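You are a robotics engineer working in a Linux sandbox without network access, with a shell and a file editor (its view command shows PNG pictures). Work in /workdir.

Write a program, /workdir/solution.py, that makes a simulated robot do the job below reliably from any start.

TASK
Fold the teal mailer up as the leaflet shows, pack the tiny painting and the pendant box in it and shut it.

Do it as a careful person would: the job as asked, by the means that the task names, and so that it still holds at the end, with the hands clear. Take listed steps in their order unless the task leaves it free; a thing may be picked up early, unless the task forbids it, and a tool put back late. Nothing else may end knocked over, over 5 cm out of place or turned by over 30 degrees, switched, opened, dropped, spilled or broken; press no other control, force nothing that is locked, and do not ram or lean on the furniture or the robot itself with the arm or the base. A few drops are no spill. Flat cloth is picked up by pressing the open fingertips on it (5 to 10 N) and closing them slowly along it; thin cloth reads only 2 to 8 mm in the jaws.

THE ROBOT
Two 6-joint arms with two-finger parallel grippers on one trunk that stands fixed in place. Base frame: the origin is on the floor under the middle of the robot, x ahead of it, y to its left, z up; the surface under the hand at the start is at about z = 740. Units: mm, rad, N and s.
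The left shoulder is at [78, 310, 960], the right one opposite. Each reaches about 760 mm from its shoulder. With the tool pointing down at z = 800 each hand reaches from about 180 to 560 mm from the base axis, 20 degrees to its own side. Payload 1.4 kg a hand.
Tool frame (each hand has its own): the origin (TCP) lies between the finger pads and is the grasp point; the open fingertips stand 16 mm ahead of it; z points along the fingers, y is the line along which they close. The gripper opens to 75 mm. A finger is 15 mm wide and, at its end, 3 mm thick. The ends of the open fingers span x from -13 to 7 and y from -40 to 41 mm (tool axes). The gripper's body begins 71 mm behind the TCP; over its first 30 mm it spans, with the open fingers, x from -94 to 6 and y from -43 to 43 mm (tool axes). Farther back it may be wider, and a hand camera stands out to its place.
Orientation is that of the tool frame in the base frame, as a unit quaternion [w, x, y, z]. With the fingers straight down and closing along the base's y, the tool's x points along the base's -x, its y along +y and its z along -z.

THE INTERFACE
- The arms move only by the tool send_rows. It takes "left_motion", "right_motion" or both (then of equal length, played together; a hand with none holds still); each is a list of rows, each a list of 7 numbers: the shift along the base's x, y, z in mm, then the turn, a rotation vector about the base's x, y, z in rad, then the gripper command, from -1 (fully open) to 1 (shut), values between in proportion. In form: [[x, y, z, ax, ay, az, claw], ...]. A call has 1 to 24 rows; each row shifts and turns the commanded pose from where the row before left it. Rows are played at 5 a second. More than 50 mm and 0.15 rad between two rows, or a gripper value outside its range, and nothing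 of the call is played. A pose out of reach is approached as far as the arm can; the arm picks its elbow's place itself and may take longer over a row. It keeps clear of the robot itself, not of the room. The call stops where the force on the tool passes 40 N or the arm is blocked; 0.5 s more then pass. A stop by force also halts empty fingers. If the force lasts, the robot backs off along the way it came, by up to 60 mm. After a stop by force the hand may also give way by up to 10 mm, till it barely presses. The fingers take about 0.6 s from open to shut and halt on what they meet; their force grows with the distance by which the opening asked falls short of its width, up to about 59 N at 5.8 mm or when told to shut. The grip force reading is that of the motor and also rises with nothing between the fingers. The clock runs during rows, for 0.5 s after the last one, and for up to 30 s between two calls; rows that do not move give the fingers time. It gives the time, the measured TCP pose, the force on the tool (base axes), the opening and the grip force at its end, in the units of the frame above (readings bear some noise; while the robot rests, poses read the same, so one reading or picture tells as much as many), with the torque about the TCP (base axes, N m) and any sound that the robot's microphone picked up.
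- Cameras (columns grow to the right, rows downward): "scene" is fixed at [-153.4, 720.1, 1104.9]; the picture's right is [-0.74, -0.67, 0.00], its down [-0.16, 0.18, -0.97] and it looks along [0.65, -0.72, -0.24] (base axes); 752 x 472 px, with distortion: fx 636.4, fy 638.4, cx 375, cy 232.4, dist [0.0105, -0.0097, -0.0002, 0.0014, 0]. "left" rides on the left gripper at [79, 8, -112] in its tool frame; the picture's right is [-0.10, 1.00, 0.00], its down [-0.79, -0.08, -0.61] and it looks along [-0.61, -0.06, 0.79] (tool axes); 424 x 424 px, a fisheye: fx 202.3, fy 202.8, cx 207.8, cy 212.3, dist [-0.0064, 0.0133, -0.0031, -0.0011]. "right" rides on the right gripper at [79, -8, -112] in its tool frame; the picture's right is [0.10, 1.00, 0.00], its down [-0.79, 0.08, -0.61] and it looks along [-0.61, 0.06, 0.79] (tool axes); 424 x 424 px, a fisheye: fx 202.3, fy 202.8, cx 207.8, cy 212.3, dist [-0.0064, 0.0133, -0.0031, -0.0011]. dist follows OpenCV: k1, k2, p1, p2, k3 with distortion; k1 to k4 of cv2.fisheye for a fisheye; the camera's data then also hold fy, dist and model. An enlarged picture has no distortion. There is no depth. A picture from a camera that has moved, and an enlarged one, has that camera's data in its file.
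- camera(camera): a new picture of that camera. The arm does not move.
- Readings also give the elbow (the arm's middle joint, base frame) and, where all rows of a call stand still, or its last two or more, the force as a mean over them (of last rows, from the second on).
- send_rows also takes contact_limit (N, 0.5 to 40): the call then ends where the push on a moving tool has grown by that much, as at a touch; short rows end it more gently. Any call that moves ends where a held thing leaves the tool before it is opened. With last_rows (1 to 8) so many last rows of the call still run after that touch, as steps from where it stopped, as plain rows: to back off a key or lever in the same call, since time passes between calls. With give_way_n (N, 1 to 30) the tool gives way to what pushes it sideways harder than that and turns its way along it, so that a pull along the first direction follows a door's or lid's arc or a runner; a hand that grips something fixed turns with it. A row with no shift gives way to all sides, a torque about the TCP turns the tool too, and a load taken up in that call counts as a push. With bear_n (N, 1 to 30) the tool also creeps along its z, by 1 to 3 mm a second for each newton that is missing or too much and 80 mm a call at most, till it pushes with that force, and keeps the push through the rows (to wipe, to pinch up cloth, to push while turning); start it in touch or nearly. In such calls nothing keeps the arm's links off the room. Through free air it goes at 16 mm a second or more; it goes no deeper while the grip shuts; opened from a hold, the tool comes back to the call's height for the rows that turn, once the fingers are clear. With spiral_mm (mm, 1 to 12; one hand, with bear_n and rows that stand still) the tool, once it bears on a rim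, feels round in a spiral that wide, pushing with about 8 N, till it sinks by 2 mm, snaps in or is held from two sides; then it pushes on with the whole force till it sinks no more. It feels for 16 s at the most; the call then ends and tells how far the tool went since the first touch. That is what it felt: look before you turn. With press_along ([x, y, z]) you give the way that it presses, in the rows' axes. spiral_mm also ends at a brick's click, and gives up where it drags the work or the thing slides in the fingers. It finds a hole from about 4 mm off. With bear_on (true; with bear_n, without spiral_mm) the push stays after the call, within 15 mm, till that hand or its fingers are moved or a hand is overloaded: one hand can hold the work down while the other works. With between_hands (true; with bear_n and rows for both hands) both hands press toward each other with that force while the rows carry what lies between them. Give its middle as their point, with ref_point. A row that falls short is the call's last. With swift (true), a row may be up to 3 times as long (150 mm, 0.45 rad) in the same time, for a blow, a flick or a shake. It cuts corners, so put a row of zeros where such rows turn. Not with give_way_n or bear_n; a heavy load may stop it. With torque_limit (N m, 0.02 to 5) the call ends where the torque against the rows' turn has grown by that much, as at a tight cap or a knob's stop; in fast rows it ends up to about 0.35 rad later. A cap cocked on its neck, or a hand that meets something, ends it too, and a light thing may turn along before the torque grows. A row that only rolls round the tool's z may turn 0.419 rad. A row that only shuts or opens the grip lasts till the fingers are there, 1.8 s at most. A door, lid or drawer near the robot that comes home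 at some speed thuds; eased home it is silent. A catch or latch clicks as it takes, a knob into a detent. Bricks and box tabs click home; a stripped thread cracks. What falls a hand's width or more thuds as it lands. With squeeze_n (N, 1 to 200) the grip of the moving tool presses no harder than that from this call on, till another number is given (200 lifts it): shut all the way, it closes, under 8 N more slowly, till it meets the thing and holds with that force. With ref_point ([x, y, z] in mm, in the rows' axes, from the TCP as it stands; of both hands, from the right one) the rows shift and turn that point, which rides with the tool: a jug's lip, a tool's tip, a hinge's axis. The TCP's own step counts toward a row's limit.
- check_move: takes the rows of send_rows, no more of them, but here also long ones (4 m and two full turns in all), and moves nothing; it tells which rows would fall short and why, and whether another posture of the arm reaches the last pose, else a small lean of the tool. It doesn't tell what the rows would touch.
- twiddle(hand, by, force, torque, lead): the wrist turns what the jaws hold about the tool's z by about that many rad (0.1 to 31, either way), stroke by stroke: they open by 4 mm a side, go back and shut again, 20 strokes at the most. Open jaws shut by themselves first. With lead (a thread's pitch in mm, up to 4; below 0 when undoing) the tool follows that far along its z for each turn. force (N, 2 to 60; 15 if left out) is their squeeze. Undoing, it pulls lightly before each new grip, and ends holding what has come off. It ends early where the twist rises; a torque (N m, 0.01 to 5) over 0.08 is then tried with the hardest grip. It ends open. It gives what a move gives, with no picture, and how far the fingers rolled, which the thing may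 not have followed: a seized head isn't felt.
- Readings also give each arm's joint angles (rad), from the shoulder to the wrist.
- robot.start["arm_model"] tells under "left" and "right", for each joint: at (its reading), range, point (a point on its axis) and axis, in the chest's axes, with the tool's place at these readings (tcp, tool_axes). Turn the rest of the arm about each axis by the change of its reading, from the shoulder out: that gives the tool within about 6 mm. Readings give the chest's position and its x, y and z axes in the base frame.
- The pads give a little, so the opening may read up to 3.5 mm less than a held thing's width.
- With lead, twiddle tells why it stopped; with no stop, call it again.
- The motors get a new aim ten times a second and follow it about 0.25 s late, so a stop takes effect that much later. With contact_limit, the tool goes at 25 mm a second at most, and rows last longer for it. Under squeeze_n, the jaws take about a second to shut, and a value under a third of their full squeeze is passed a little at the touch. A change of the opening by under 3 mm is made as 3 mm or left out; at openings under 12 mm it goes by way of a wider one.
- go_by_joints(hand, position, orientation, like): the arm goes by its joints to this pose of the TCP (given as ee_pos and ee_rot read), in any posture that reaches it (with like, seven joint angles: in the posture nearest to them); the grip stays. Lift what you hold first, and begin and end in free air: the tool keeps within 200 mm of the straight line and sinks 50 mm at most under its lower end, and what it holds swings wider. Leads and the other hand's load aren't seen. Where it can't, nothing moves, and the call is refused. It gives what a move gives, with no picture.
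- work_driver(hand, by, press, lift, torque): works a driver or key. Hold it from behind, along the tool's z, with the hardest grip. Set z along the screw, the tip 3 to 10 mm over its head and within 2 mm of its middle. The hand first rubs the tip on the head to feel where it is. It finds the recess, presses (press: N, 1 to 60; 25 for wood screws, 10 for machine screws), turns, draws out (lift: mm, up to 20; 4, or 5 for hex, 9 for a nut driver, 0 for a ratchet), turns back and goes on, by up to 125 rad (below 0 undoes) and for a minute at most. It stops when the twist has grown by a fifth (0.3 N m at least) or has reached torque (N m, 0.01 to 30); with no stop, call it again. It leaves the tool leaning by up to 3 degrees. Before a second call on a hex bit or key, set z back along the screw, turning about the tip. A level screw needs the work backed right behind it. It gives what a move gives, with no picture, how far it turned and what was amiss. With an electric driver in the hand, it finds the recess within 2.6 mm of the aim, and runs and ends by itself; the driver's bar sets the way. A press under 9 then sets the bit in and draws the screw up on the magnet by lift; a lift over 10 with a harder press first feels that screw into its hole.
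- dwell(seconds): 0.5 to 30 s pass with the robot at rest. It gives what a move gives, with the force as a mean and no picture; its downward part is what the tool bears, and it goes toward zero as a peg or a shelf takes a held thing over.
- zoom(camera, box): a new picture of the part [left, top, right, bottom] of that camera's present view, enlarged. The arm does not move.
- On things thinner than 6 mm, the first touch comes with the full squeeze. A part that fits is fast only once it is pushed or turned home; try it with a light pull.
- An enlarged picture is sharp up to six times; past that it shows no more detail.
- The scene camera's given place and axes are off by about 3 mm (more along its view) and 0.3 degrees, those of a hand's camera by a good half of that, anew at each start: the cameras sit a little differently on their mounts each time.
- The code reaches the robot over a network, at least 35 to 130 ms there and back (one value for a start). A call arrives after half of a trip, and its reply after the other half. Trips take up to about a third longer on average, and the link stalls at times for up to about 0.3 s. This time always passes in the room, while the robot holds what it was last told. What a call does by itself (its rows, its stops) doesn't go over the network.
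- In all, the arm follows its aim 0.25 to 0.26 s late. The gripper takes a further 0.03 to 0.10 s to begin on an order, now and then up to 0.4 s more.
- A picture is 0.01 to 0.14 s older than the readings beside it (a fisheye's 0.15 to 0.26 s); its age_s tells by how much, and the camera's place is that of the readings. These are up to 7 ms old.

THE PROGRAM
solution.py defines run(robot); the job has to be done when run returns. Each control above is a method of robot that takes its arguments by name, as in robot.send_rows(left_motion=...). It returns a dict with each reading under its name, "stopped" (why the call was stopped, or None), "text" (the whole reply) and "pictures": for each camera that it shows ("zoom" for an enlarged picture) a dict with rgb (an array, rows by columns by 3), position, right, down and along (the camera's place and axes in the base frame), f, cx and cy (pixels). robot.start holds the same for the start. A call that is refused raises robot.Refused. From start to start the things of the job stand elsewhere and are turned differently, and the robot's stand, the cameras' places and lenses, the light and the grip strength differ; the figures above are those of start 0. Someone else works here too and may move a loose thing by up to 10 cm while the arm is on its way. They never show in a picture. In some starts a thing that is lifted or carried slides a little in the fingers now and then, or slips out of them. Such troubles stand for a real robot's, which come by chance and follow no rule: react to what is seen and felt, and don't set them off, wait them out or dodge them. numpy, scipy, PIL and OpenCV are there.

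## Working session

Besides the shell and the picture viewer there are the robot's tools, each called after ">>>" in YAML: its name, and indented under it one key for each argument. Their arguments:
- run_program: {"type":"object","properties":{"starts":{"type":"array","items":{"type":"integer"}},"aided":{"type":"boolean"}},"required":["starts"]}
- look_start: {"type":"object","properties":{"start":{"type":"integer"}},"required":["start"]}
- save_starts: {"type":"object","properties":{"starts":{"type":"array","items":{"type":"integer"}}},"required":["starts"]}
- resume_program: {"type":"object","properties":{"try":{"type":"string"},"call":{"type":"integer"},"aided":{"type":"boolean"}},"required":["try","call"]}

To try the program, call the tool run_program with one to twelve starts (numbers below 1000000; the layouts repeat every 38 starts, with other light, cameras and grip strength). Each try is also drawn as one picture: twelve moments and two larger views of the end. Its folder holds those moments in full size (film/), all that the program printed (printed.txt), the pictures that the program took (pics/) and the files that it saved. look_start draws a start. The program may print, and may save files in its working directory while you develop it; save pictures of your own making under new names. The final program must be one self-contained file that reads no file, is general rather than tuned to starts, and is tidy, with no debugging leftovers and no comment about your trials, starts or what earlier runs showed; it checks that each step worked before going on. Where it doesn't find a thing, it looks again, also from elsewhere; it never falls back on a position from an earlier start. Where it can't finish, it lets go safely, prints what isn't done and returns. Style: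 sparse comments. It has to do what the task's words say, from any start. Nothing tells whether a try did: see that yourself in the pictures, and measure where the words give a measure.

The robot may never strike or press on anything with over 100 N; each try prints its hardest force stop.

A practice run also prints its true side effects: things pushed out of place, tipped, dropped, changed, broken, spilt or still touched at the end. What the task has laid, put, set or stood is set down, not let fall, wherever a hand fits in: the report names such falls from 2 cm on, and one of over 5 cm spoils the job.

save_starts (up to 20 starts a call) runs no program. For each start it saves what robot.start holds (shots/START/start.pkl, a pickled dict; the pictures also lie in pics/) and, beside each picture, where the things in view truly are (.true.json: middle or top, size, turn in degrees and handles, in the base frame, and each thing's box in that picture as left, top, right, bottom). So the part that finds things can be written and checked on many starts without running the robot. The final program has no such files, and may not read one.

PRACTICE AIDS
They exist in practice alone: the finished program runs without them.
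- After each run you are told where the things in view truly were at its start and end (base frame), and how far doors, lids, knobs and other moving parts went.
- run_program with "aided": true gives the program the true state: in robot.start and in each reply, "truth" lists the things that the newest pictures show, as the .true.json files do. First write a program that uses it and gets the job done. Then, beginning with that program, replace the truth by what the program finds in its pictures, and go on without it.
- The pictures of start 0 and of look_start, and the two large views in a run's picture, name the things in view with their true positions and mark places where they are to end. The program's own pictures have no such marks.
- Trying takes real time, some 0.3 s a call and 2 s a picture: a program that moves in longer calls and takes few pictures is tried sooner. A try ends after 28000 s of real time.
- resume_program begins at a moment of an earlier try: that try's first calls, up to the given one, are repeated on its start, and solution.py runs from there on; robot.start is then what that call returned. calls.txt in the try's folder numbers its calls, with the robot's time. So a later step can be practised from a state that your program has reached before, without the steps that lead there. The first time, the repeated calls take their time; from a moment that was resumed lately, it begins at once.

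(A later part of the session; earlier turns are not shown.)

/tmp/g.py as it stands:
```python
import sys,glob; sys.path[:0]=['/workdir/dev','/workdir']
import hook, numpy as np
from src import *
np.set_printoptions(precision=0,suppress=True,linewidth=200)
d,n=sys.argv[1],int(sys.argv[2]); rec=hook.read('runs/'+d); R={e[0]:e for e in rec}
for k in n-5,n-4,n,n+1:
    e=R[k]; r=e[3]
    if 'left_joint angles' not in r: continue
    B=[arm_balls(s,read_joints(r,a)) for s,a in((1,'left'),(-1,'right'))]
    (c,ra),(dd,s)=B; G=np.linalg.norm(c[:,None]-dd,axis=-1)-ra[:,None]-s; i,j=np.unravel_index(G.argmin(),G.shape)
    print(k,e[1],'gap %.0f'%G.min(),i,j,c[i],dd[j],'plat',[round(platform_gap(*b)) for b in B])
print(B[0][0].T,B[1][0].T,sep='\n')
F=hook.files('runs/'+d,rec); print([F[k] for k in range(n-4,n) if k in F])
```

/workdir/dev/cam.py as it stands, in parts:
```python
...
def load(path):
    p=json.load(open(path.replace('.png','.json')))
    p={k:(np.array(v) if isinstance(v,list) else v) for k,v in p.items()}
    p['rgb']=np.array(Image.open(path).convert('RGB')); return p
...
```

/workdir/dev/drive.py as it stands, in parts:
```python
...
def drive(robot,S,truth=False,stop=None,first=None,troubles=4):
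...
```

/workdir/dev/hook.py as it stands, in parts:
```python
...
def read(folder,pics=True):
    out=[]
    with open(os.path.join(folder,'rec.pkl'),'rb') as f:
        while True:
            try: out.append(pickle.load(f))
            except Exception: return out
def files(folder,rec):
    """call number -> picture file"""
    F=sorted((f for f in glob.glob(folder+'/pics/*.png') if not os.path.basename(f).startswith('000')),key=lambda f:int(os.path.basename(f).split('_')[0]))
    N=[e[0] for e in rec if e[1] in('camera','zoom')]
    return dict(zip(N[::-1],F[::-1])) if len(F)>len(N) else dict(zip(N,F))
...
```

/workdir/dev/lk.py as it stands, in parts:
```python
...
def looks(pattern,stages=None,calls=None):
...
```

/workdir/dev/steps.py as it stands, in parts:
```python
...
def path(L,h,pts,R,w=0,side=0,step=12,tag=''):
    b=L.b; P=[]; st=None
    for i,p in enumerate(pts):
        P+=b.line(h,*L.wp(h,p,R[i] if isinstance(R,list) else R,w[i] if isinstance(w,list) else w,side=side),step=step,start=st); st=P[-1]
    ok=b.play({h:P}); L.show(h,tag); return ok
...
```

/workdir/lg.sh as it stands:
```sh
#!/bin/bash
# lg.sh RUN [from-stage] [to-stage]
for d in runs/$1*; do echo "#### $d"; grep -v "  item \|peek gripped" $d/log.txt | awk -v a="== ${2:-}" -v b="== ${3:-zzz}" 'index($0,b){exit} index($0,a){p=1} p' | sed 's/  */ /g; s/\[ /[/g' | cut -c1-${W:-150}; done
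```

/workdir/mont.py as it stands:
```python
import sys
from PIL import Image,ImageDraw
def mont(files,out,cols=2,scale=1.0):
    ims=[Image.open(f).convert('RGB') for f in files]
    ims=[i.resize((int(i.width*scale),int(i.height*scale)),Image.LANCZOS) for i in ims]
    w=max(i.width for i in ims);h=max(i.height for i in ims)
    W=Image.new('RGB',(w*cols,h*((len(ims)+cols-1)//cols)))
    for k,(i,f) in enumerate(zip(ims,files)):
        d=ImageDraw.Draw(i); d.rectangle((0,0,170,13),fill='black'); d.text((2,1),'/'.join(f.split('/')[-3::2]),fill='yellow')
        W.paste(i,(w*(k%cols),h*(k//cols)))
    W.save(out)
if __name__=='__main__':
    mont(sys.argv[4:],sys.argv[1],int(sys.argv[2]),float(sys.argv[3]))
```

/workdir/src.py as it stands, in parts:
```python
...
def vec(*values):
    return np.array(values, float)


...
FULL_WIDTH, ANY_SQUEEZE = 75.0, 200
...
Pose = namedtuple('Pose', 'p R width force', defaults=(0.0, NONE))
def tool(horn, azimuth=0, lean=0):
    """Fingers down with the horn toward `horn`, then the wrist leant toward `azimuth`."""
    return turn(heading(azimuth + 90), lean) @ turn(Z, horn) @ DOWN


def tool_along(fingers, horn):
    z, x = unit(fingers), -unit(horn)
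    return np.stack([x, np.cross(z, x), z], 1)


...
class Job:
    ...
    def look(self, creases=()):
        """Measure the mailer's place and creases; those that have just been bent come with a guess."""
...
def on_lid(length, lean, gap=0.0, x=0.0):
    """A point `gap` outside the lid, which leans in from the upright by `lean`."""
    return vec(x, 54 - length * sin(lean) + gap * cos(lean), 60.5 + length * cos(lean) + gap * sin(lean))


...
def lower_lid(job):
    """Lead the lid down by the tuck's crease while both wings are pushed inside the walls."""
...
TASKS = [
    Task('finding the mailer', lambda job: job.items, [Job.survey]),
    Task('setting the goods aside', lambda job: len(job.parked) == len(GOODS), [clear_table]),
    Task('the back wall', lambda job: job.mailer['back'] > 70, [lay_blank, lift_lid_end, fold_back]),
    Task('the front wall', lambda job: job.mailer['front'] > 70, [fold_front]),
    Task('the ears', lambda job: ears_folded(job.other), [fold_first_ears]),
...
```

```bash
cd /workdir && python3 sm.py 083,088 'shut_lid:(forks|taken|bent|entering)' d,lid,tuck,w+,w- | sed 's/[0-9]*(/(/g' | cut -c1-260; cat parts/20_mailer.py | sed -n 1,60p
```

```text
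083_105 (-0 -3 -0/16/80/59/58) (4 -3 1/16/80/97/94) (9 -3 2/46/66/97/94) (2 -3 0/42/70/88/88) (-0 -3 0/42/70/88/88) (1 -2 -0/45/114/88/88) (0 -1 -0/53/121/88/88)
083_112 (-3 -1 0/13/82/57/59) (1 -2 0/15/80/96/95) (7 -2 0/45/67/96/97) (1 -1 0/42/70/88/88) (-2 -2 0/42/70/88/88) (-2 -2 -0/47/112/88/88) (-2 -1 1/53/124/88/88)
083_138 (-1 -1 -0/15/81/60/56) (2 -0 -0/15/81/98/94) (5 -0 1/41/74/94/99) (2 -2 -0/38/74/87/87) (0 -3 -0/38/74/87/87) (-1 -1 0/38/120/87/87) (-4 -0 1/42/133/89/87)
083_140 (-4 -2 1/15/80/58/60) (-1 -2 1/15/80/95/96) (3 -2 1/46/66/100/96) (-0 -2 0/43/66/88/88) (-4 -2 0/43/69/88/88) (-2 -3 0/46/116/88/88) (-3 -2 -1/48/128/88/88)
083_76 (-1 -2 0/15/80/57/58) (2 -2 0/15/80/94/95) (8 -2 0/44/70/99/97) (3 -1 0/41/73/87/87) (-0 -1 0/41/73/87/87) (-1 -2 -0/47/116/87/87) (-2 -1 -0/53/125/87/87)
083_77 (-2 0 0/16/81/57/58) (3 -1 1/18/78/92/94) (7 -1 0/45/70/94/97) (1 -0 0/40/78/87/87) (-1 -1 -0/40/78/87/87) (-0 -2 -0/50/110/87/89) (-1 -1 0/57/114/87/89)
083_78 (-1 -0 -1/14/82/60/56) (4 -1 -1/16/80/98/93) (9 -0 -1/43/69/90/96) (-1 0 -0/39/72/87/87) (-2 -0 1/39/72/87/87) (-2 1 0/45/118/87/87) (-3 1 0/50/130/89/87)
083_79 (-1 -4 0/16/80/60/59) (3 -3 0/16/80/97/91) (9 -4 1/44/68/88/93) (-0 -2 0/39/76/88/87) (-2 -3 0/39/76/88/87) (0 -1 -1/48/115/88/87) (-1 -1 -1/54/123/88/87)
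083_80 (-3 -3 0/16/79/58/57) (1 -3 0/18/77/99/95) (5 -1 0/46/62/97/97) (-1 -1 -0/44/65/88/88) (-1 -2 -0/44/69/88/88) (-1 -2 -0/46/120/88/88) (-1 -2 -0/46/128/88/88)
083_81 (-2 -1 0/14/82/59/58) (1 -2 0/14/82/96/92) (5 -1 0/44/67/96/92) (-0 -0 -0/41/70/88/87) (1 -1 -1/41/70/88/87) (-0 -2 -0/41/119/88/87) (-1 -3 -0/50/128/88/87)
083_82 (-2 -1 -0/14/82/60/56) (3 -2 1/14/82/99/94) (6 -1 1/42/71/97/98) (2 -0 0/38/76/87/87) (-1 -3 -0/38/74/87/87) (-0 -0 0/44/118/89/87) (-2 2 0/52/127/89/87)
083_83 (-2 -3 0/17/78/58/57) (2 -3 0/17/78/98/94) (6 -3 1/45/64/98/94) (-0 -1 0/42/68/88/88) (-2 -2 1/42/70/88/88) (-2 -2 0/45/117/88/88) (-2 -2 0/51/126/88/88)
088_101 (-1 -3 -0/14/82/61/60) (3 -1 -0/16/80/98/95) (9 -1 -0/44/67/88/88) (1 -2 -0/41/71/88/88) (1 -2 -0/41/73/88/88) (0 -2 -1/45/119/88/88) (-1 -2 -0/52/126/88/88)
088_103 (-0 -1 0/15/81/59/58) (4 -1 0/15/81/96/96) (9 -2 -1/43/70/96/98) (2 -0 -0/40/73/87/87) (2 -3 2/40/73/87/87) (0 -0 0/38/118/87/87) (-1 1 0/38/130/87/87) (-0 -1 0/21/80/60/59) (4 -2 2/24/80/99/92) (9 -2 3/35/86/86/87) (0 0 -1/22/78/60/67) (4 3 -3/27/78/9
088_104 
088_106 (-3 -1 -0/16/79/56/59) (-0 -2 -0/16/79/97/97) (5 -2 -0/47/63/100/97) (-1 -2 -0/44/65/88/88) (-2 -1 0/44/70/88/88) (-2 -1 1/44/118/88/88) (-3 -0 1/50/127/88/88)
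088_107 (-1 -1 -0/17/77/57/58) (1 -1 -0/17/77/98/93) (5 -2 -0/46/64/98/96) (1 0 -1/43/64/88/88) (-1 -1 -0/43/70/88/88) (1 -0 -1/46/114/88/88) (1 -1 -1/52/122/88/88)
088_84 (-2 -1 0/14/82/60/58) (3 -3 0/18/78/98/93) (9 -3 0/44/65/88/88) (-1 -1 0/41/72/88/88) (-2 -1 0/41/70/88/88) (-0 -1 -0/49/111/88/88) (-0 -2 -0/52/125/88/88)
088_87 (-1 -2 -1/16/80/60/56) (4 -2 0/19/77/99/96) (10 -2 -1/46/64/95/89) (0 -1 -0/42/69/88/88) (-1 -3 -0/42/71/88/88) (0 -1 -0/48/116/88/88) (1 -2 -0/54/122/88/88)
088_89 (-3 -0 -0/14/81/59/60) (1 -2 -0/14/81/96/95) (8 -0 -0/42/69/88/89) (-1 0 -0/38/76/88/87) (-3 -2 0/38/74/88/87) (-1 -1 0/44/117/88/87) (-2 -1 0/49/129/88/87)
088_93 
088_97 (-2 -3 -1/15/80/61/56) (2 -1 0/15/80/96/94) (5 -2 0/43/70/96/98) (2 -1 0/40/74/87/87) (-1 -2 0/40/74/87/87) (-0 -1 -0/46/115/87/87) (-1 -0 -1/54/122/87/87)
088_98 (-1 -2 -0/15/80/57/59) (2 -0 -0/15/80/96/98) (6 -0 -1/45/66/97/98) (2 -2 -0/43/70/88/88) (-0 -4 -0/43/70/88/88) (2 -3 0/46/112/88/88) (-0 -2 0/53/125/88/88)
088_99 (-1 -1 -0/15/82/61/58) (3 -1 1/17/79/98/94) (8 -1 1/43/71/98/94) (0 -1 0/38/79/87/87) (-1 -1 0/38/79/87/87) (0 -0 -0/38/122/87/87) (0 1 -0/38/133/87/87)


# ---------------------------------------------------------------- the mailer
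# Its frame lies under the middle of its base: x toward a side wall (sign +1 or -1), y toward the lid.

CARD = 3.0
Panel = namedtuple('Panel', 'parent hinge outward outline')


def arc(x, y, radius, start, end):
    return [(x + radius * cos(a), y + radius * sin(a)) for a in np.linspace(start, end, 6)]


def symmetric(half):
    return half + [(-x, y) for x, y in half[::-1] if x]


def make_panels():
    panels = {
        'base': Panel(None, NONE, NONE, symmetric([(88.3, -54), (88.3, 54)])),
        'front': Panel('base', -54 * Y, -Y, symmetric(arc(0, -113, 10.5, 90, 0) + [(85.5, -113), (85.5, -54)])),
        'back': Panel('base', 54 * Y, Y, symmetric([(85.5, 54), (85.5, 113)])),
        'lid': Panel('back', 113 * Y, Y, symmetric([(77.5, 113), (77.5, 217.5)])),
        'tuck': Panel('lid', 217.5 * Y, Y, symmetric([(71.7, 217.5)] + arc(49.2, 248, 22.5, 0, 90)))}
    ear = [(85, 57.3), (131.7, 57.3), (134.7, 60.5), (134.7, 95.2), (110, 109.3), (85, 111)]
    end = [(154, 50.8), (211.5, 47.8), (211.5, 40), (213.8, 38), (213.8, 19), (211.5, 17)]
    wing = [(77, 114.5), (86, 117.8), (96.7, 124.3), (108.5, 134.8), (118.4, 147.6), (126.6, 161.5),
            (126.6, 194), (77, 211.6)]
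    for s in (1, -1):
        for name, parent, hinge, outline in [
                ('front ear', 'front', 85, [(x, -y) for x, y in ear]),
                ('back ear', 'back', 85, ear),
                ('outer', 'base', 88.3, [(88.3, -55), (147.3, -55), (147.3, 55), (88.3, 55)]),
                ('top', ('outer', s), 147.3, [(147.3, -51), (154, -51), (154, 51), (147.3, 51)]),
                ('inner', ('top', s), 154, end + [(x, -y) for x, y in end[::-1]]),
                ('wing', 'lid', 77, wing)]:
            panels[name, s] = Panel(parent, s * hinge * X, s * X, [(s * x, y) for x, y in outline])
    return panels


PANELS = make_panels()


class Mailer:
    """The mailer's place and the angles of its creases, by name."""

    def __init__(self, values=()):
        self.values = dict.fromkeys(['x', 'y', 'yaw', *PANELS], 0.0)
        self.values.update(values)

    def __getitem__(self, name):
        return self.values[name]

    def but(self, changes):
        return Mailer({**self.values, **changes})

    @property
    def origin(self):
        return vec(self['x'], self['y'], TABLE)
```

```bash
cd /workdir && python3 sm.py 082,083,088 '(stand_walls_up:(clasped|lid back))|close_first_side:(side 20|rolled|seated)' front,back,t+,t- | sed 's/[0-9]*(/(/g' | cut -c1-200; python3 /tmp/g.py 088_start93 347
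```

```text
082_100 
082_102 (89/91/0/0) (89/91/0/0) (89/91/0/7) (89/91/0/35) (89/91/0/57) (89/91/0/59) (89/91/0/59) (88/91/0/33) (88/91/0/33) (88/91/0/60) (88/91/0/60) (88/91/0/60) (88/92/0/34) (88/92/0/34) (88/92/0/60) 
082_67 (88/88/0/0) (88/88/0/0) (88/88/7/0) (88/88/81/0) (88/88/80/0)
082_68 (87/90/0/0) (87/90/0/0) (87/90/0/7) (87/90/0/81) (87/90/0/80)
082_69 (88/89/0/0) (88/89/0/0) (88/89/7/0) (88/89/86/0) (88/89/79/0)
082_70 (88/89/0/0) (88/89/0/0) (88/89/8/0) (88/89/86/0) (88/89/80/0)
082_71 (87/87/0/0) (87/87/0/0) (87/87/0/7) (87/87/0/81) (87/87/0/80)
082_72 (88/92/0/0) (88/92/0/0) (88/92/8/0) (88/92/82/0) (88/92/80/0)
082_73 (87/90/0/0) (87/90/0/0) (87/90/0/8) (87/90/0/82) (87/90/0/80)
082_74 
082_75 (88/89/0/0) (88/89/0/0) (88/89/0/7) (88/89/0/79) (88/89/0/80)
082_95 (87/92/0/0) (87/92/0/0) (87/92/0/9) (87/92/0/80) (87/92/0/81)
083_105 (88/86/0/0) (88/86/0/0) (88/86/7/0) (88/86/81/0) (88/86/80/0) (88/88/80/0) (88/88/80/0)
083_112 (88/91/0/0) (88/91/0/0) (88/91/0/10) (88/91/0/81) (88/91/0/79)
083_138 (88/88/0/0) (88/88/0/0) (88/88/7/0) (88/88/79/0) (88/88/80/0)
083_140 (88/92/0/0) (88/89/0/0) (88/89/0/0) (88/89/0/7) (88/89/0/79) (88/89/0/80)
083_76 (88/88/0/0) (88/88/0/0) (88/88/0/7) (88/88/0/82) (88/88/0/80)
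083_77 (87/87/0/0) (87/87/0/0) (87/87/0/7) (87/87/0/82) (87/87/0/78) (87/87/0/80)
083_78 (89/90/0/0) (89/90/0/0) (89/90/8/0) (89/90/79/0) (89/90/80/0)
083_79 (88/88/0/0) (88/88/0/0) (88/88/7/0) (88/88/82/0) (88/88/80/0)
083_80 (88/88/0/0) (88/88/0/0) (88/88/0/7) (88/88/0/82) (88/88/0/80)
083_81 (87/88/0/0) (87/88/0/0) (87/88/0/7) (87/88/0/83) (87/88/0/80)
083_82 (88/88/0/0) (88/88/0/0) (88/88/7/0) (88/88/81/0) (88/88/80/0)
083_83 (88/89/0/0) (88/89/0/0) (88/89/8/0) (88/89/81/0) (88/89/80/0)
088_101 (87/92/0/0) (87/88/0/0) (87/88/0/0) (87/88/0/8) (87/88/0/78) (87/88/0/80)
088_103 (87/87/0/0) (87/87/0/0) (87/87/7/0) (87/87/80/0) (87/87/80/0)
088_104 (87/87/0/0) (82/87/0/0) (82/88/8/0) (82/88/63/0) (82/88/73/0) (82/88/70/0) (82/88/67/0) (87/89/42/0) (87/89/42/0) (87/89/67/0) (87/89/67/0) (87/89/72/0) (87/91/42/0) (87/91/42/0) (87/91/65/0) 
088_106 (87/87/0/0) (87/87/0/0) (87/87/0/7) (87/87/0/80) (87/87/0/80)
088_107 (88/90/0/0) (88/90/0/0) (88/90/7/0) (88/90/82/0) (88/90/80/0)
088_84 (88/87/0/0) (88/87/0/0) (88/87/8/0) (88/87/82/0) (88/87/80/0)
088_87 (88/91/0/0) (88/87/0/0) (88/87/0/0) (88/87/7/0) (88/87/78/0) (88/87/80/0)
088_89 (88/87/0/0) (88/87/0/0) (88/87/7/0) (88/87/81/0) (88/87/80/0)
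088_93 (88/87/0/0) (88/87/0/0) (88/87/0/8) (88/87/0/84) (88/87/0/44) (88/87/0/44) (88/87/0/44) (78/87/0/64)
088_97 (87/88/0/0) (87/88/0/0) (87/88/8/0) (87/88/84/0) (87/88/80/0)
088_98 (88/89/0/0) (88/89/0/0) (88/89/0/8) (88/89/0/81) (88/89/0/80)
088_99 (88/88/0/0) (88/88/0/0) (88/88/8/0) (88/88/82/0) (88/88/80/0)
343 send_rows gap 61 3 4 [363.  62. 902.] [409. -48. 867.] plat [86, 113]
347 send_rows gap 5 5 4 [407.  17. 889.] [408. -48. 866.] plat [90, 113]
[[ 403.  394.  368.  367.  407.  407.  362.  270.  341.  315.  270.  225.  179.]
 [  52.   52.   87.   17.   87.   17.   53.   53.   53.   75.  115.  155.  195.]
 [ 775.  814.  862.  862.  889.  889.  913.  830.  944. 1009. 1068. 1126. 1185.]]
[[ 430.  413.  375.  377.  408.  409.  359.  288.  332.  296.  261.  226.  192.]
 [ -90.  -88.  -51. -121.  -48. -118.  -83.  -91.  -81. -111. -138. -166. -194.]
 [ 756.  792.  831.  835.  866.  870.  881.  780.  907.  964. 1035. 1107. 1178.]]
['runs/088_start93/pics/385_zoom.png']
```

```bash
cd /workdir && cat pic.py | head -20; grep -h "TEXT" runs/08*/log.txt | sed 's/[0-9.]\+/N/g' | sort | uniq -c | sort -rn | head -12; cat > /tmp/f.py <<'E'
import pickle,glob,sys
for d in sorted(glob.glob('runs/083_*')+glob.glob('runs/088_*')):
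    L=pickle.load(open(d+'/looks.pkl','rb'))
    o=[l for l in L if l['stage']=='stand_walls_up'][:9]
    print(d[5:],' '.join('%.1f/%.1f'%(l['truth'].get('front',0),l['est']['front']) for l in o), '| x err %.1f'%(o[-1]['est']['x']-o[-1]['truth']['x']))
E
python3 /tmp/f.py
```

```text
"""pic.py RUNDIR cols scale call... -> /tmp/m.png, and the true angles known at those calls"""
import sys,glob; sys.path[:0]=['/workdir/dev']
import hook,drive,subprocess
d=glob.glob('runs/'+sys.argv[1]+'*')[0]; rec=hook.read(d); F=hook.files(d,rec); R={e[0]:e[3] for e in rec}; N=[int(a) for a in sys.argv[4:]]
for n in N: print(n,' '.join('%s=%.0f'%(drive.short(drive.NAMES[t['name'][12:]]),t['now']) for t in R[n].get('truth') or [] if 'now' in t))
subprocess.run(['python3','mont.py','/tmp/m.png',sys.argv[2],sys.argv[3]]+[F[n] for n in N])
     61 N TEXT heard: click, click
     19 N TEXT stopped in row N (right hand): the held thing left the tool; the commanded pose is now the measured one
     11 N TEXT stopped in row N (left hand): the held thing left the tool; the commanded pose is now the measured one
      2 N TEXT the right forearm leant on something, up to N N
      1 N TEXT left hand out of reach, approached as far as the arm can: row N (row N: the arm would meet the other arm; short by N mm and N rad)
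083_start105 88.5/88.6 88.4/88.4 88.4/88.5 88.4/88.7 88.4/89.7 88.2/89.1 | x err 0.5
083_start112 88.1/87.6 88.1/87.7 88.3/87.7 88.3/87.5 88.3/87.6 88.3/90.1 88.1/88.4 | x err 1.1
083_start138 88.5/88.5 88.7/88.3 88.8/88.4 88.7/88.3 88.6/88.1 88.5/88.0 | x err 0.9
083_start140 88.2/87.9 88.2/88.0 88.4/88.0 88.4/88.2 88.3/88.3 88.6/88.1 88.7/90.9 88.6/89.7 | x err 1.7
083_start76 88.3/88.0 88.3/87.9 88.3/87.8 88.4/87.8 88.4/89.9 88.3/88.4 | x err -0.5
083_start77 87.9/87.3 87.9/87.4 88.0/87.5 87.9/87.5 87.9/88.9 87.7/85.9 | x err 1.0
083_start78 88.3/88.1 88.3/88.0 88.3/88.3 88.3/88.2 88.4/89.9 88.3/88.5 | x err 1.1
083_start79 88.4/87.7 88.4/87.8 88.5/87.9 88.5/89.4 88.5/68.4 | x err 0.6
083_start80 88.5/87.9 88.5/88.0 88.6/88.0 88.5/87.9 88.4/90.7 88.3/89.5 | x err 2.3
083_start81 87.9/87.4 87.9/87.6 88.0/87.5 87.9/89.5 87.8/87.0 | x err 0.9
083_start82 88.3/87.7 88.3/88.0 88.4/88.1 88.4/90.4 88.5/89.3 | x err 0.7
083_start83 88.3/88.8 88.3/88.8 88.3/88.9 88.3/88.5 88.2/90.4 88.1/88.6 | x err 2.7
088_start101 88.0/87.6 88.2/87.6 88.3/88.0 88.2/88.0 88.2/88.0 88.3/87.9 88.4/87.9 88.4/87.9 88.4/89.7 | x err -1.5
088_start103 87.9/88.0 87.9/88.1 87.9/88.1 87.9/88.1 87.8/87.7 | x err 0.1
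088_start104 87.8/88.6 87.8/87.0 87.8/86.9 83.8/86.0 81.7/82.1 87.1/90.5 86.9/92.0 86.8/89.0 87.0/89.2 | x err 1.6
088_start106 88.2/87.5 88.2/87.5 88.2/87.6 88.2/92.0 88.1/88.7 | x err 2.3
088_start107 88.8/89.2 88.8/88.7 88.9/89.1 89.0/91.5 89.0/90.8 | x err 1.3
088_start84 88.3/87.0 88.5/87.4 88.6/88.6 88.0/87.3 87.9/89.2 87.7/87.8 | x err 1.9
088_start87 88.6/88.9 88.8/88.5 88.9/89.6 88.8/89.3 88.8/88.7 88.8/88.8 88.8/90.4 88.8/90.4 | x err 0.5
088_start89 88.5/88.8 88.5/88.8 88.5/88.4 88.5/89.9 88.4/90.7 | x err 1.4
088_start93 88.6/88.7 88.6/88.4 88.6/88.7 88.7/90.2 88.7/88.9 88.5/89.2 88.5/90.6 88.5/92.0 88.6/90.2 | x err -0.2
088_start97 88.3/88.6 88.3/88.4 88.4/87.6 88.5/89.8 88.6/90.0 | x err 0.9
088_start98 87.8/88.2 87.7/87.6 87.8/87.7 87.8/88.1 87.7/89.1 87.7/88.0 | x err 0.3
088_start99 88.3/88.4 88.3/88.5 88.3/88.0 88.4/90.1 88.4/89.3 | x err 0.7
```

```bash
cd /workdir && sed -n 60,110p parts/20_mailer.py; cat parts/30_vision.py | sed -n 95,228p
```

```text
    @property
    def axes(self):
        return turn(Z, self['yaw'])

    @property
    def middle(self):
        """The middle of the flat blank."""
        return self.origin + self.axes @ (65 * Y)

    @property
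    def lean(self):
        """How far the lid leans in from the upright."""
        return self['back'] + self['lid'] - 90

    def frames(self):
        """For each panel, the motion that takes it from the flat blank to the room."""
        frames = {'base': (self.axes, self.origin)}
        for name, panel in PANELS.items():
            if panel.parent:
                R0, t0 = frames[panel.parent]
                R = turn(vec(panel.outward[1], -panel.outward[0], 0), self[name])
                hinge = panel.hinge + CARD / 2 * Z
                frames[name] = R0 @ R, R0 @ (hinge - R @ hinge) + t0
        return frames

    def spot(self, name, x, y, gap=0.0):
        R, t = self.frames()[name]
        return R @ vec(x, y, CARD / 2 - gap) + t


def rim_points(outline, spacing):
    """Points round an outline, anticlockwise, and its outward normals there."""
    corners = np.array(outline, float)
    if cv2.contourArea(corners.astype(np.float32), True) < 0:
        corners = corners[::-1]
    points, normals = [], []
    for a, b in zip(corners, np.roll(corners, -1, 0)):
        count = int(norm(b - a) / spacing) + 1
        along = unit(b - a)
        points += [(*(a + (b - a) * k / count), 0) for k in range(count)]
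        normals += [(along[1], -along[0], 0)] * count
    return np.array(points), np.array(normals)


RIMS = {name: rim_points(panel.outline, 4) for name, panel in PANELS.items()}
ROUGH_RIMS = {name: rim_points(panel.outline, 30) for name, panel in PANELS.items()}


def carried_by(hinge, name):
    return name is not None and (name == hinge or carried_by(hinge, PANELS[name].parent))
                        break
            if best == before:
                break
    return best, values


def climb(views, mailer, steps, rounds=4):
    """The best agreement that the named values can give, and the mailer that gives it."""
    best, values = search(lambda values: agreement(views, mailer.but(dict(zip(steps, values)))),
                          vec(*(mailer[name] for name in steps)), vec(*steps.values()), rounds)
    return best, mailer.but(dict(zip(steps, values)))


def teal_edges(view, pixels, normals, radius):
    """How far along each normal the teal ends, and where such an end was seen at all."""
    along = np.arange(-radius - 3, radius + 8.01, 0.5)
    line = pixels[:, None] + along[:, None] * normals[:, None]
    teal, signal, table = (sample(image, line) for image in (view.teal, view.signal, view.table))
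    count = len(along) - 22

    def mean(values, *shifts):
        return sum(values[:, shift:shift + count] for shift in shifts) / len(shifts)

    inside, offsets = mean(signal, 0, 1, 2), along[6:6 + count]
    seen = ((mean(teal, 0, 1, 2) > 0.7) & (mean(teal, 11, 12, 13) < 0.3)
            & (np.maximum(mean(table, 12, 14), mean(table, 20, 22)) > 0.3))
    score = seen * (mean(signal, 4) - mean(signal, 8)) / (inside + 3) * (1 - 0.4 * np.abs(offsets) / radius)
    best, each = score.argmax(1), np.arange(len(pixels))
    profile = signal[each[:, None], best[:, None] + np.arange(2, 11)] / (inside[each, best, None] + 1e-6)
    return offsets[best] - 2.25 + 0.5 * np.clip(profile, 0, 1.1).sum(1), score[each, best] > 0.2


def outline_errors(view, frames, radius):
    """Points on the mailer's silhouette, their panels, their pixels per mm of shift, and their errors."""
    points, cuts = faces(view, frames, RIMS)
    outward = np.concatenate([RIMS[name][1] @ R.T for name, (R, _) in frames.items()])
    tangent = np.concatenate([np.cross(Z, RIMS[name][1]) @ R.T for name, (R, _) in frames.items()])
    panel = np.searchsorted(cuts, np.arange(len(points)), 'right')
    pixels = view.project(points)
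    mask = fill(view.teal.shape, np.split(pixels, cuts)).astype(np.float32)
    normals = (view.project(points + tangent) - pixels)[:, ::-1] * (1, -1)
    normals /= np.linalg.norm(normals, axis=1, keepdims=True) + 1e-9
    normals *= np.sign(np.sum((view.project(points + outward) - pixels) * normals, 1))[:, None]
    probe = sample(mask, pixels[:, None] + vec(-3, 2.5, 5)[:, None] * normals[:, None])
    keep = (probe[:, 0] > 0.9) & (probe[:, 1:].sum(1) < 0.1)
    points, panel, pixels, normals = points[keep], panel[keep], pixels[keep], normals[keep]
    if not keep.any():
        return points, panel, points, np.zeros(0)
    errors, seen = teal_edges(view, pixels, normals, radius)
    gradient = np.stack([np.sum((view.project(points + d) - pixels) * normals, 1) for d in (X, Y, Z)], 1)
    return points[seen], panel[seen], gradient[seen], errors[seen]


def align(views, mailer, spread, camera_spread, radii=(12, 8, 5, 4, 3, 3)):
    """Fit the mailer's outline to the teal edges, letting the named values and the cameras give.

    Gives the mailer, the cameras' changes, the covariance of both, and the edge points that agree.
    """
    names, start = list(spread), mailer
    homes = [(view.origin, view.axes) for view in views]
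    prior = 1 / np.r_[list(spread.values()), np.tile(np.repeat(camera_spread, 3), len(views))] ** 2
    change = np.zeros(len(prior))
    for radius in radii:
        frames = mailer.frames()
        H, g, agreeing = np.diag(prior), -prior * change, 0
        for i, view in enumerate(views):
            points, panel, gradient, errors = outline_errors(view, frames, radius)
            J = np.zeros((len(points), len(prior)))
            for k, name in enumerate(names):
                if name in ('x', 'y'):
                    J[:, k] = gradient[:, 'xy'.index(name)]
                    continue
                name = 'base' if name == 'yaw' else name
                (R, t), hinge = frames[name], PANELS[name]
                axis = Z if name == 'base' else R @ np.cross(hinge.outward, Z)
                moved = np.array([carried_by(name, other) for other in frames])[panel]
                lever = points - R @ (hinge.hinge + CARD / 2 * Z) - t
                J[:, k] = moved * np.radians(np.cross(lever, gradient) @ axis)
            first = len(names) + 6 * i
            J[:, first:first + 6] = -np.hstack([gradient, np.cross(points - view.origin, gradient)])
            weights = 1 / (1 + (4 * errors / radius) ** 2) / 2.0 ** 2
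            H += J.T @ (J * weights[:, None])
            g += J.T @ (weights * errors)
            agreeing += np.sum(np.abs(errors) < 1.2)
        change += np.linalg.solve(H, g)
        mailer = start.but({name: start[name] + d for name, d in zip(names, change)})
        shifts = change[len(names):].reshape(-1, 6)
        for view, home, shift in zip(views, homes, shifts):
            view.origin, view.axes = nudged(*home, shift)
    for view, home in zip(views, homes):
        view.origin, view.axes = home
    return mailer, shifts, np.linalg.inv(H), agreeing


def side_angles(side, *angles):
    return {(name, side): angle for name, angle in zip(('outer', 'top', 'inner'), angles)}


# The angles of the long creases are measured; the flaps are only told apart by their usual positions.
LONG_CREASES = {'front': (0, 40, 80), 'back': (0, 40, 80), 'lid': (0, 15, 30, 45, 60, 75, 90), 'tuck': (0, 55, 75, 100)}
FLAT, RAISED, SPRUNG, UPRIGHT, LATCHED = (0, 0, 0), (50, 3, 3), (52, 40, 72), (88, 5, 5), (90, 88, 92)
FLAPS = {'front ear': (0, 82), 'back ear': (0, 82), 'wing': (0, 57, 88)}
POSITIONS = ([{name: angle} for name, angles in LONG_CREASES.items() for angle in angles]
             + [{(name, side): angle} for side in (1, -1) for name, angles in FLAPS.items() for angle in angles]
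             + [side_angles(side, *angles) for side in (1, -1) for angles in (FLAT, RAISED, SPRUNG, UPRIGHT, LATCHED)])


def fit_mailer(views, guess):
    """The mailer near a guess that fits the views, and its agreement with them."""
    creases = [name for name in LONG_CREASES if guess[name]]
    _, mailer = climb(views, guess, {'x': 8, 'y': 8, 'yaw': 4, **dict.fromkeys(creases, 8)}, 3)
    spread = {'x': 20, 'y': 20, 'yaw': 10, **dict.fromkeys(creases, 12)}
    fitted = align(views, mailer, {name: spread.get(name, 3) for name in mailer.values if name != 'base'},
                   (1.0, 0.003), (8, 5, 4, 3, 3))[0]
    mailer = mailer.but({name: fitted[name] for name in spread})
    mailer = mailer.but({name: min(mailer[name], 92) for name in ('front', 'back', 'lid')})
    return agreement(views, mailer), mailer


def recognise(views, guess):
    """Fit the mailer, giving up whatever part of the guess the views speak against."""
    score, mailer = fit_mailer(views, guess)
    for _ in range(4):
        rivals = [max((mailer.but(position) for position in POSITIONS), key=lambda rival: agreement(views, rival))]
        if agreement(views, rivals[0]) < score + 500:
            rivals = []
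        if score < 0.65 * sum(np.maximum(view.evidence, 0).sum() * view.weight for view in views):
            rivals += [climb(views, mailer.but({'yaw': guess['yaw'] + yaw}), {'x': 40, 'y': 40, 'yaw': 10}, 2)[1]
                       for yaw in (-30, 0, 30)]
        best = max([fit_mailer(views, rival) for rival in rivals], key=lambda fit: fit[0], default=(score, mailer))
        if best[0] < score + 500:
            break
        score, mailer = best
    return mailer
```

```bash
cd /workdir && python3 - <<'E'
import sys,glob; sys.path[:0]=['/workdir/dev']
import hook
for d,rng in (('runs/088_start104',range(336,348)),('runs/088_start103',range(300,345))):
    rec=hook.read(d); F=hook.files(d,rec); print(d,[(n,F[n].split('/')[-1]) for n in rng if n in F])
E
W=170 ./lg.sh 088_start103 stand_walls_up close_first
```

```text
runs/088_start104 [(336, '376_zoom.png'), (338, '378_left.png'), (339, '379_right.png'), (340, '380_zoom.png'), (345, '385_left.png'), (346, '386_right.png'), (347, '387_zoom.png')]
runs/088_start103 [(300, '339_zoom.png'), (302, '341_left.png'), (303, '342_right.png'), (304, '343_zoom.png'), (307, '346_zoom.png'), (309, '348_left.png'), (310, '349_right.png'), (311, '350_zoom.png'), (316, '355_left.png'), (317, '356_right.png'), (318, '357_zoom.png'), (322, '362_zoom.png'), (327, '367_left.png'), (328, '368_right.png'), (329, '369_zoom.png'), (335, '375_zoom.png'), (338, '378_zoom.png'), (341, '382_left.png'), (342, '383_right.png'), (343, '384_zoom.png')]
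#### runs/088_start103
280 == stand_walls_up t=439
288 peek pulled d[0 -0 1] t0 back=84 be-=90 | L[85 29 37] e[-1 4 4] w3 R[46 -55 32] e[2 0 -2] w2
296 look [432, -3, -92] t0 back=82 fe-=90 | err -0.3 0.3 0.3 
300 peek wiped d[0 -0 -0] t0 back=87 | L[84 12 21] e[-1 0 2] w3 R[46 -55 32] e[1 1 -1] w2
304 look [433, -3, -92] t0 | err -0.9 0.7 0.3 
307 peek clasped d[1 -1 -0] t0 | L[84 12 20] e[0 0 -1] w2 R[46 -55 32] e[1 1 -1] w2
311 look [432, -3, -92] t0 | err 0.1 0.7 0.4 
318 look [432, -3, -92] t0 | err -0.8 -0.5 0.4 
322 peek lid back d[5 -3 3] t0 lid=-18 be-=88 fe-=87 | L[85 12 21] e[0 0 0] w2 R[59 87 130] e[-1 -5 -3] w0
329 look [436, -6, -89] t0 lid=-2 | err 0.1 -0.6 0.4 
```

```bash
cd /workdir && python3 - <<'E'
from PIL import Image
fs=['runs/088_start104/pics/378_left.png','runs/088_start104/pics/385_left.png','runs/088_start103/pics/348_left.png','runs/088_start104/pics/376_zoom.png','runs/088_start104/pics/387_zoom.png','runs/088_start103/pics/346_zoom.png']
M=Image.new('RGB',(1500,1000))
for i,f in enumerate(fs):
    im=Image.open(f).convert('RGB')
    if i<3: im=im.crop((130,130,290,290))
    else:
        w,h=im.size; im=im.crop((w*0.25,h*0.5-w*0.2,w*0.75,h*0.5+w*0.3))
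    M.paste(im.resize((500,500),Image.LANCZOS),(500*(i%3),500*(i//3)))
M.save('/tmp/m.png')
E
```

```text
(no output)
```

View /tmp/m.png

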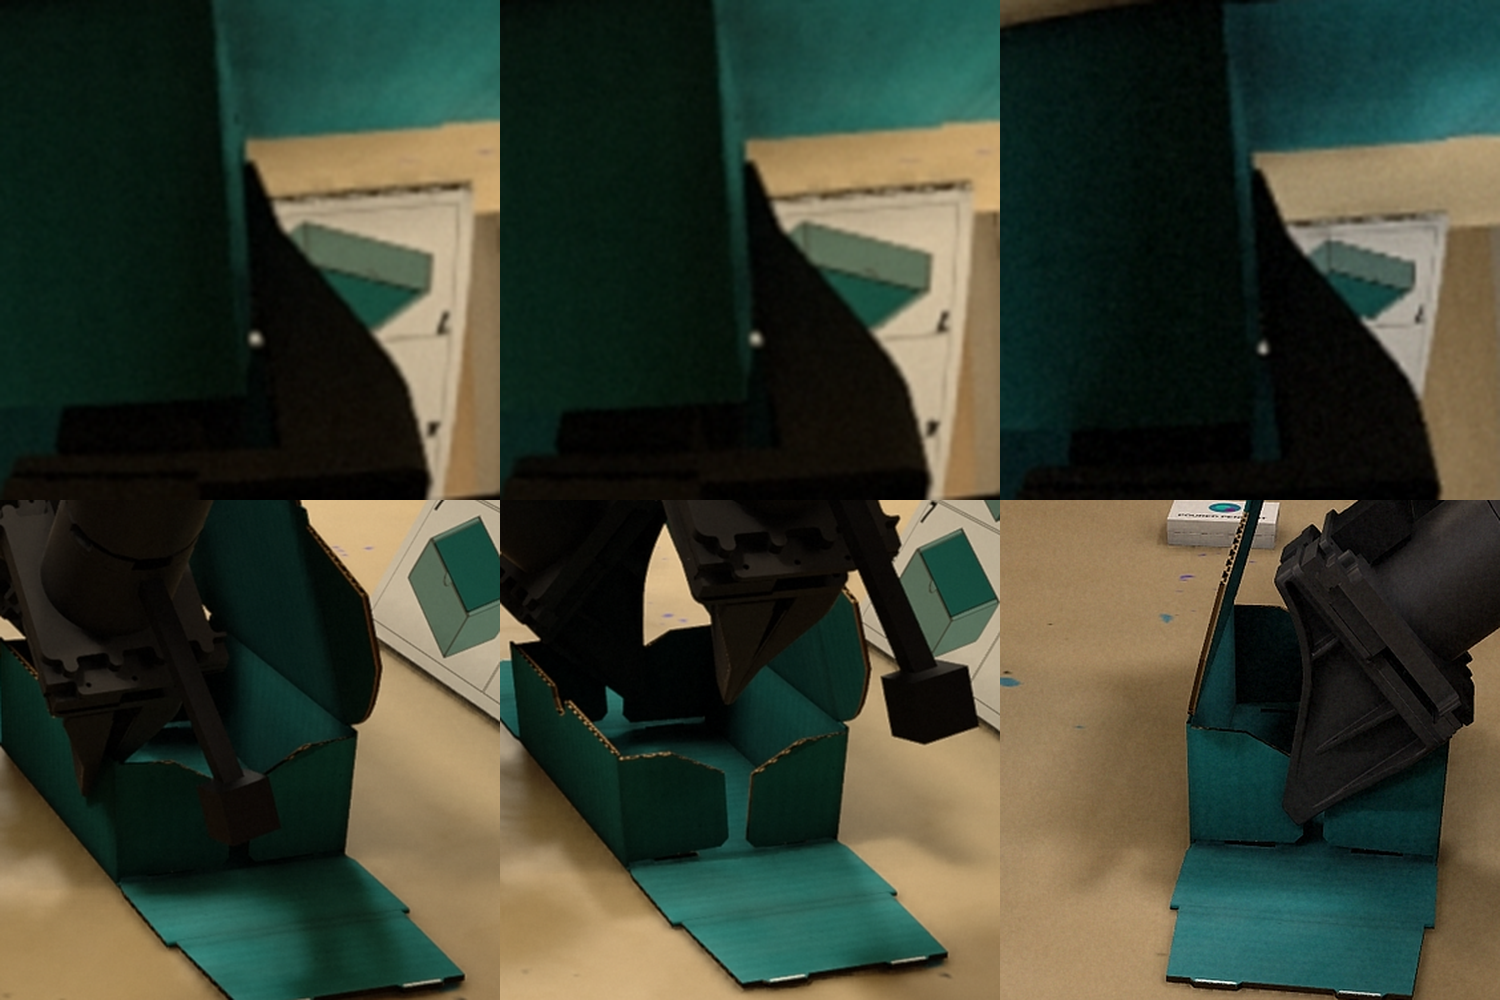

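```bash
cd /workdir && ls runs/088_start103/state_*.pkl runs/088_start99/state_*.pkl | tr '\n' ' '; cat dev/exp.py | head -30; cat > /tmp/e1.py <<'E'
import sys; sys.path[:0]=['/workdir/dev','/workdir']
import src, drive
from src import *
def fork(lean, x, inward=0.0, down=0.0):
    fingers = tool(90, -15, 56)[:, 2]
    R, width = tool_along(fingers, Y - fingers * fingers[1]), np.interp(lean, [20, 52], [FULL_WIDTH, 55])
    apart = -np.sign(R[2, 1]) * width * R[:, 1]
    ahead, above = np.interp(lean, [5, 18], [5, 2]), np.interp(lean, [3, 20], [6, 3])
    upper = on_lid(104.5, lean, x=x - apart[0]) - ahead * Y + above * Z
    return Pose(upper + apart / 2, R, width, vec(-inward, 0, -down))
src.fork=fork
def shut_lid(job): src.lower_lid(job); job.look()
src.TASKS[-1].steps[0]=shut_lid
def run(robot): drive.drive(robot,src,troubles=1,stop='shut_lid')
E
cp /tmp/e1.py solution.py
```

```text
runs/088_start103/state_124.pkl runs/088_start103/state_148.pkl runs/088_start103/state_166.pkl runs/088_start103/state_203.pkl runs/088_start103/state_246.pkl runs/088_start103/state_280.pkl runs/088_start103/state_330.pkl runs/088_start103/state_384.pkl runs/088_start103/state_450.pkl runs/088_start103/state_50.pkl runs/088_start103/state_501.pkl runs/088_start103/state_517.pkl runs/088_start103/state_548.pkl runs/088_start103/state_652.pkl runs/088_start103/state_680.pkl runs/088_start103/state_85.pkl runs/088_start99/state_107.pkl runs/088_start99/state_131.pkl runs/088_start99/state_149.pkl runs/088_start99/state_186.pkl runs/088_start99/state_229.pkl runs/088_start99/state_263.pkl runs/088_start99/state_311.pkl runs/088_start99/state_368.pkl runs/088_start99/state_434.pkl runs/088_start99/state_485.pkl runs/088_start99/state_50.pkl runs/088_start99/state_501.pkl runs/088_start99/state_532.pkl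 runs/088_start99/state_85.pkl import src as S
from src import *
from hook import log
def stand_walls_up(job):
    hand=job.other; pull_back_wall(hand)
    R = leaning(0, 50)
    def pk(tag):
        job.peek(tag); T=job.body.robot.truth; log('      ',hand.pose().p,[ (k[12:],t['now']) for k,t in T.items() if k[12:] in('front wall','back wall')])
    hand.go(at(92, 16, 27, R, 44), rows=4)
    hand.go(at(85, 16, 27, R), rows=8, squeeze_n=6)
    lead=hand.track([at(85, y, z, R, force=-force * Z) for y, z, force in np.linspace((15, 24, 3), (13, 15, 6), 4)])
    pk('wiped')
    p=hand.pose()._replace(R=R,width=0); g=hand.goal()
    log('goal',g.p)
    for dz in 0,1,2,3,4,5,6,7:
        hand.go(shifted(p,dz*Z), rows=2); pk('up %d'%dz)
S.STAGES=[globals().get(f.__name__,f) for f in S.STAGES]
```

>>> resume_program:
  try: "088_start103"
  call: 548
  aided: true

```text
start 103: the program ran to its end; ended at 828 s after 18 calls; force stops 0; side effects: post box flap is still touched; picture: runs/089_start103/film.png
truly, at the start (base frame, mm): teal mailer middle [550.0, 79.0, 741.0], turned 47.0 degrees; tiny painting middle [580.0, 404.0, 748.0], turned -61.0 degrees; teal mailer inside top [547.0, 82.0, 743.0], turned 47.0 degrees; pendant box middle [597.0, -239.0, 749.0], turned 179.0 degrees; teal mailer tuck flap middle [371.0, 245.0, 741.0], turned to -0.0 degrees (shut 90.0, open 0.0); teal mailer right lid wing middle [495.0, 264.0, 741.0], turned to 0.0 degrees (shut 90.0, open 0.0); teal mailer lid middle [429.0, 192.0, 741.0], turned to -0.0 degrees (shut 90.0, open 0.0)
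truly, at the end (base frame, mm): teal mailer middle [438.0, -6.0, 741.0], turned -95.0 degrees; tiny painting middle [440.0, 25.0, 751.0], turned -5.0 degrees; teal mailer inside top [442.0, -6.0, 743.0], turned -95.0 degrees; pendant box middle [434.0, -36.0, 752.0], turned 175.0 degrees; teal mailer right lid wing middle [430.0, -83.0, 822.0], turned to 87.8 degrees (shut 90.0, open 0.0); teal mailer left lid wing middle [444.0, 72.0, 822.0], turned to 87.8 degrees (shut 90.0, open 0.0); teal mailer right wall top middle [430.0, -91.0, 801.0], turned to 89.9 degrees (shut 90.0, open 0.0); teal mailer left wall top middle [445.0, 79.0, 801.0], turned to 88.2 degrees (shut 90.0, open 0.0); teal mailer right front ear middle [399.0, -88.0, 770.0], turned to 89.5 degrees (shut 90.0, open 0.0); teal mailer tuck flap middle [390.0, -1.0, 865.0], turned to 61.7 degrees (shut 90.0, open 0.0); teal mailer right outer wall middle [429.0, -94.0, 771.0], turned to 89.5 degrees (shut 90.0, open 0.0); teal mailer right inner wall middle [430.0, -87.0, 772.0], turned to 89.4 degrees (shut 90.0, open 0.0); teal mailer left inner wall middle [445.0, 75.0, 772.0], turned to 91.1 degrees (shut 90.0, open 0.0); teal mailer left outer wall middle [446.0, 82.0, 771.0], turned to 89.5 degrees (shut 90.0, open 0.0); teal mailer lid middle [452.0, -7.0, 837.0], turned to 44.8 degrees (shut 90.0, open 0.0); teal mailer front wall middle [384.0, -1.0, 771.0], turned to 89.5 degrees (shut 90.0, open 0.0)
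truly, parts that move: teal mailer tuck flap turns from 90 (shut) to 0 (open) degrees: -0 at the start, -1.7 to 99.6 on the way, 61.7 at the end; teal mailer right lid wing turns from 90 (shut) to 0 (open) degrees: 0 at the start, 0 to 103 on the way, 87.8 at the end; teal mailer lid turns from 90 (shut) to 0 (open) degrees: -0 at the start, -18.2 to 47.6 on the way, 44.8 at the end; teal mailer left lid wing turns from 90 (shut) to 0 (open) degrees: 0 at the start, 0 to 100.6 on the way, 87.8 at the end; teal mailer back wall turns from 90 (shut) to 0 (open) degrees: -0 at the start, -0 to 137.4 on the way, 90.7 at the end; teal mailer right back ear turns from 90 (shut) to 0 (open) degrees: 0 at the start, -5.3 to 138.4 on the way, 89.5 at the end; teal mailer left back ear turns from 90 (shut) to 0 (open) degrees: 0 at the start, -5.3 to 137.4 on the way, 89.5 at the end; teal mailer left inner wall turns from 90 (shut) to 0 (open) degrees: 0 at the start, 0 to 111.6 on the way, 91.1 at the end
```

```bash
cd /workdir; W=170 ./lg.sh 089 shut_lid; python3 pic.py 089_start103 2 0.6 552 554 556 562
```

```text
#### runs/089_start103
548 == shut_lid t=811
552 peek forks d[-0 -1 0] t0 tuck=79 lid=15 i-=91 | L[80 16 132] e[-3 -4 -1] w75 R[81 19 132] e[-2 -1 0] w75
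554 peek forks d[3 -1 0] t0 w+=97 w-=93 | L[55 18 132] e[1 -2 -1] w75 R[54 17 132] e[0 -2 -1] w75
556 peek forks d[8 -2 0] t0 tuck=61 w+=100 lid=48 w-=100 | L[53 -31 107] e[-6 -3 -1] w55 R[56 -31 106] e[-3 -3 -2] w56
560 look [435, -8, -95] t0 | err 0.7 -0.5 -0.1 
562 peek forks d[3 0 0] t0 w+=88 lid=45 w-=88 | L[79 -39 107] e[-3 -3 0] w55 R[77 -38 107] e[-2 -1 0] w56
566 look [439, -8, -95] t0 | err 1.5 0.5 -0.3 
STOPPED 566
552 w+=59 w-=56 t-=88 t+=90 tuck=79 lid=15 i-=91 o-=90 o+=90 i+=89 be+=90 be-=90
554 w+=97 w-=93 tuck=80 lid=16 t-=88 t+=90 i+=89 i-=91 o+=90 o-=90 be-=90 be+=90
556 w+=100 w-=100 tuck=61 t+=90 t-=88 fe+=90 fe-=90 lid=48 i+=89 i-=91 o+=90 o-=90
562 w+=88 w-=88 t+=90 t-=88 fe+=90 fe-=90 tuck=62 o+=90 i+=89 i-=91 o-=90 lid=45
```

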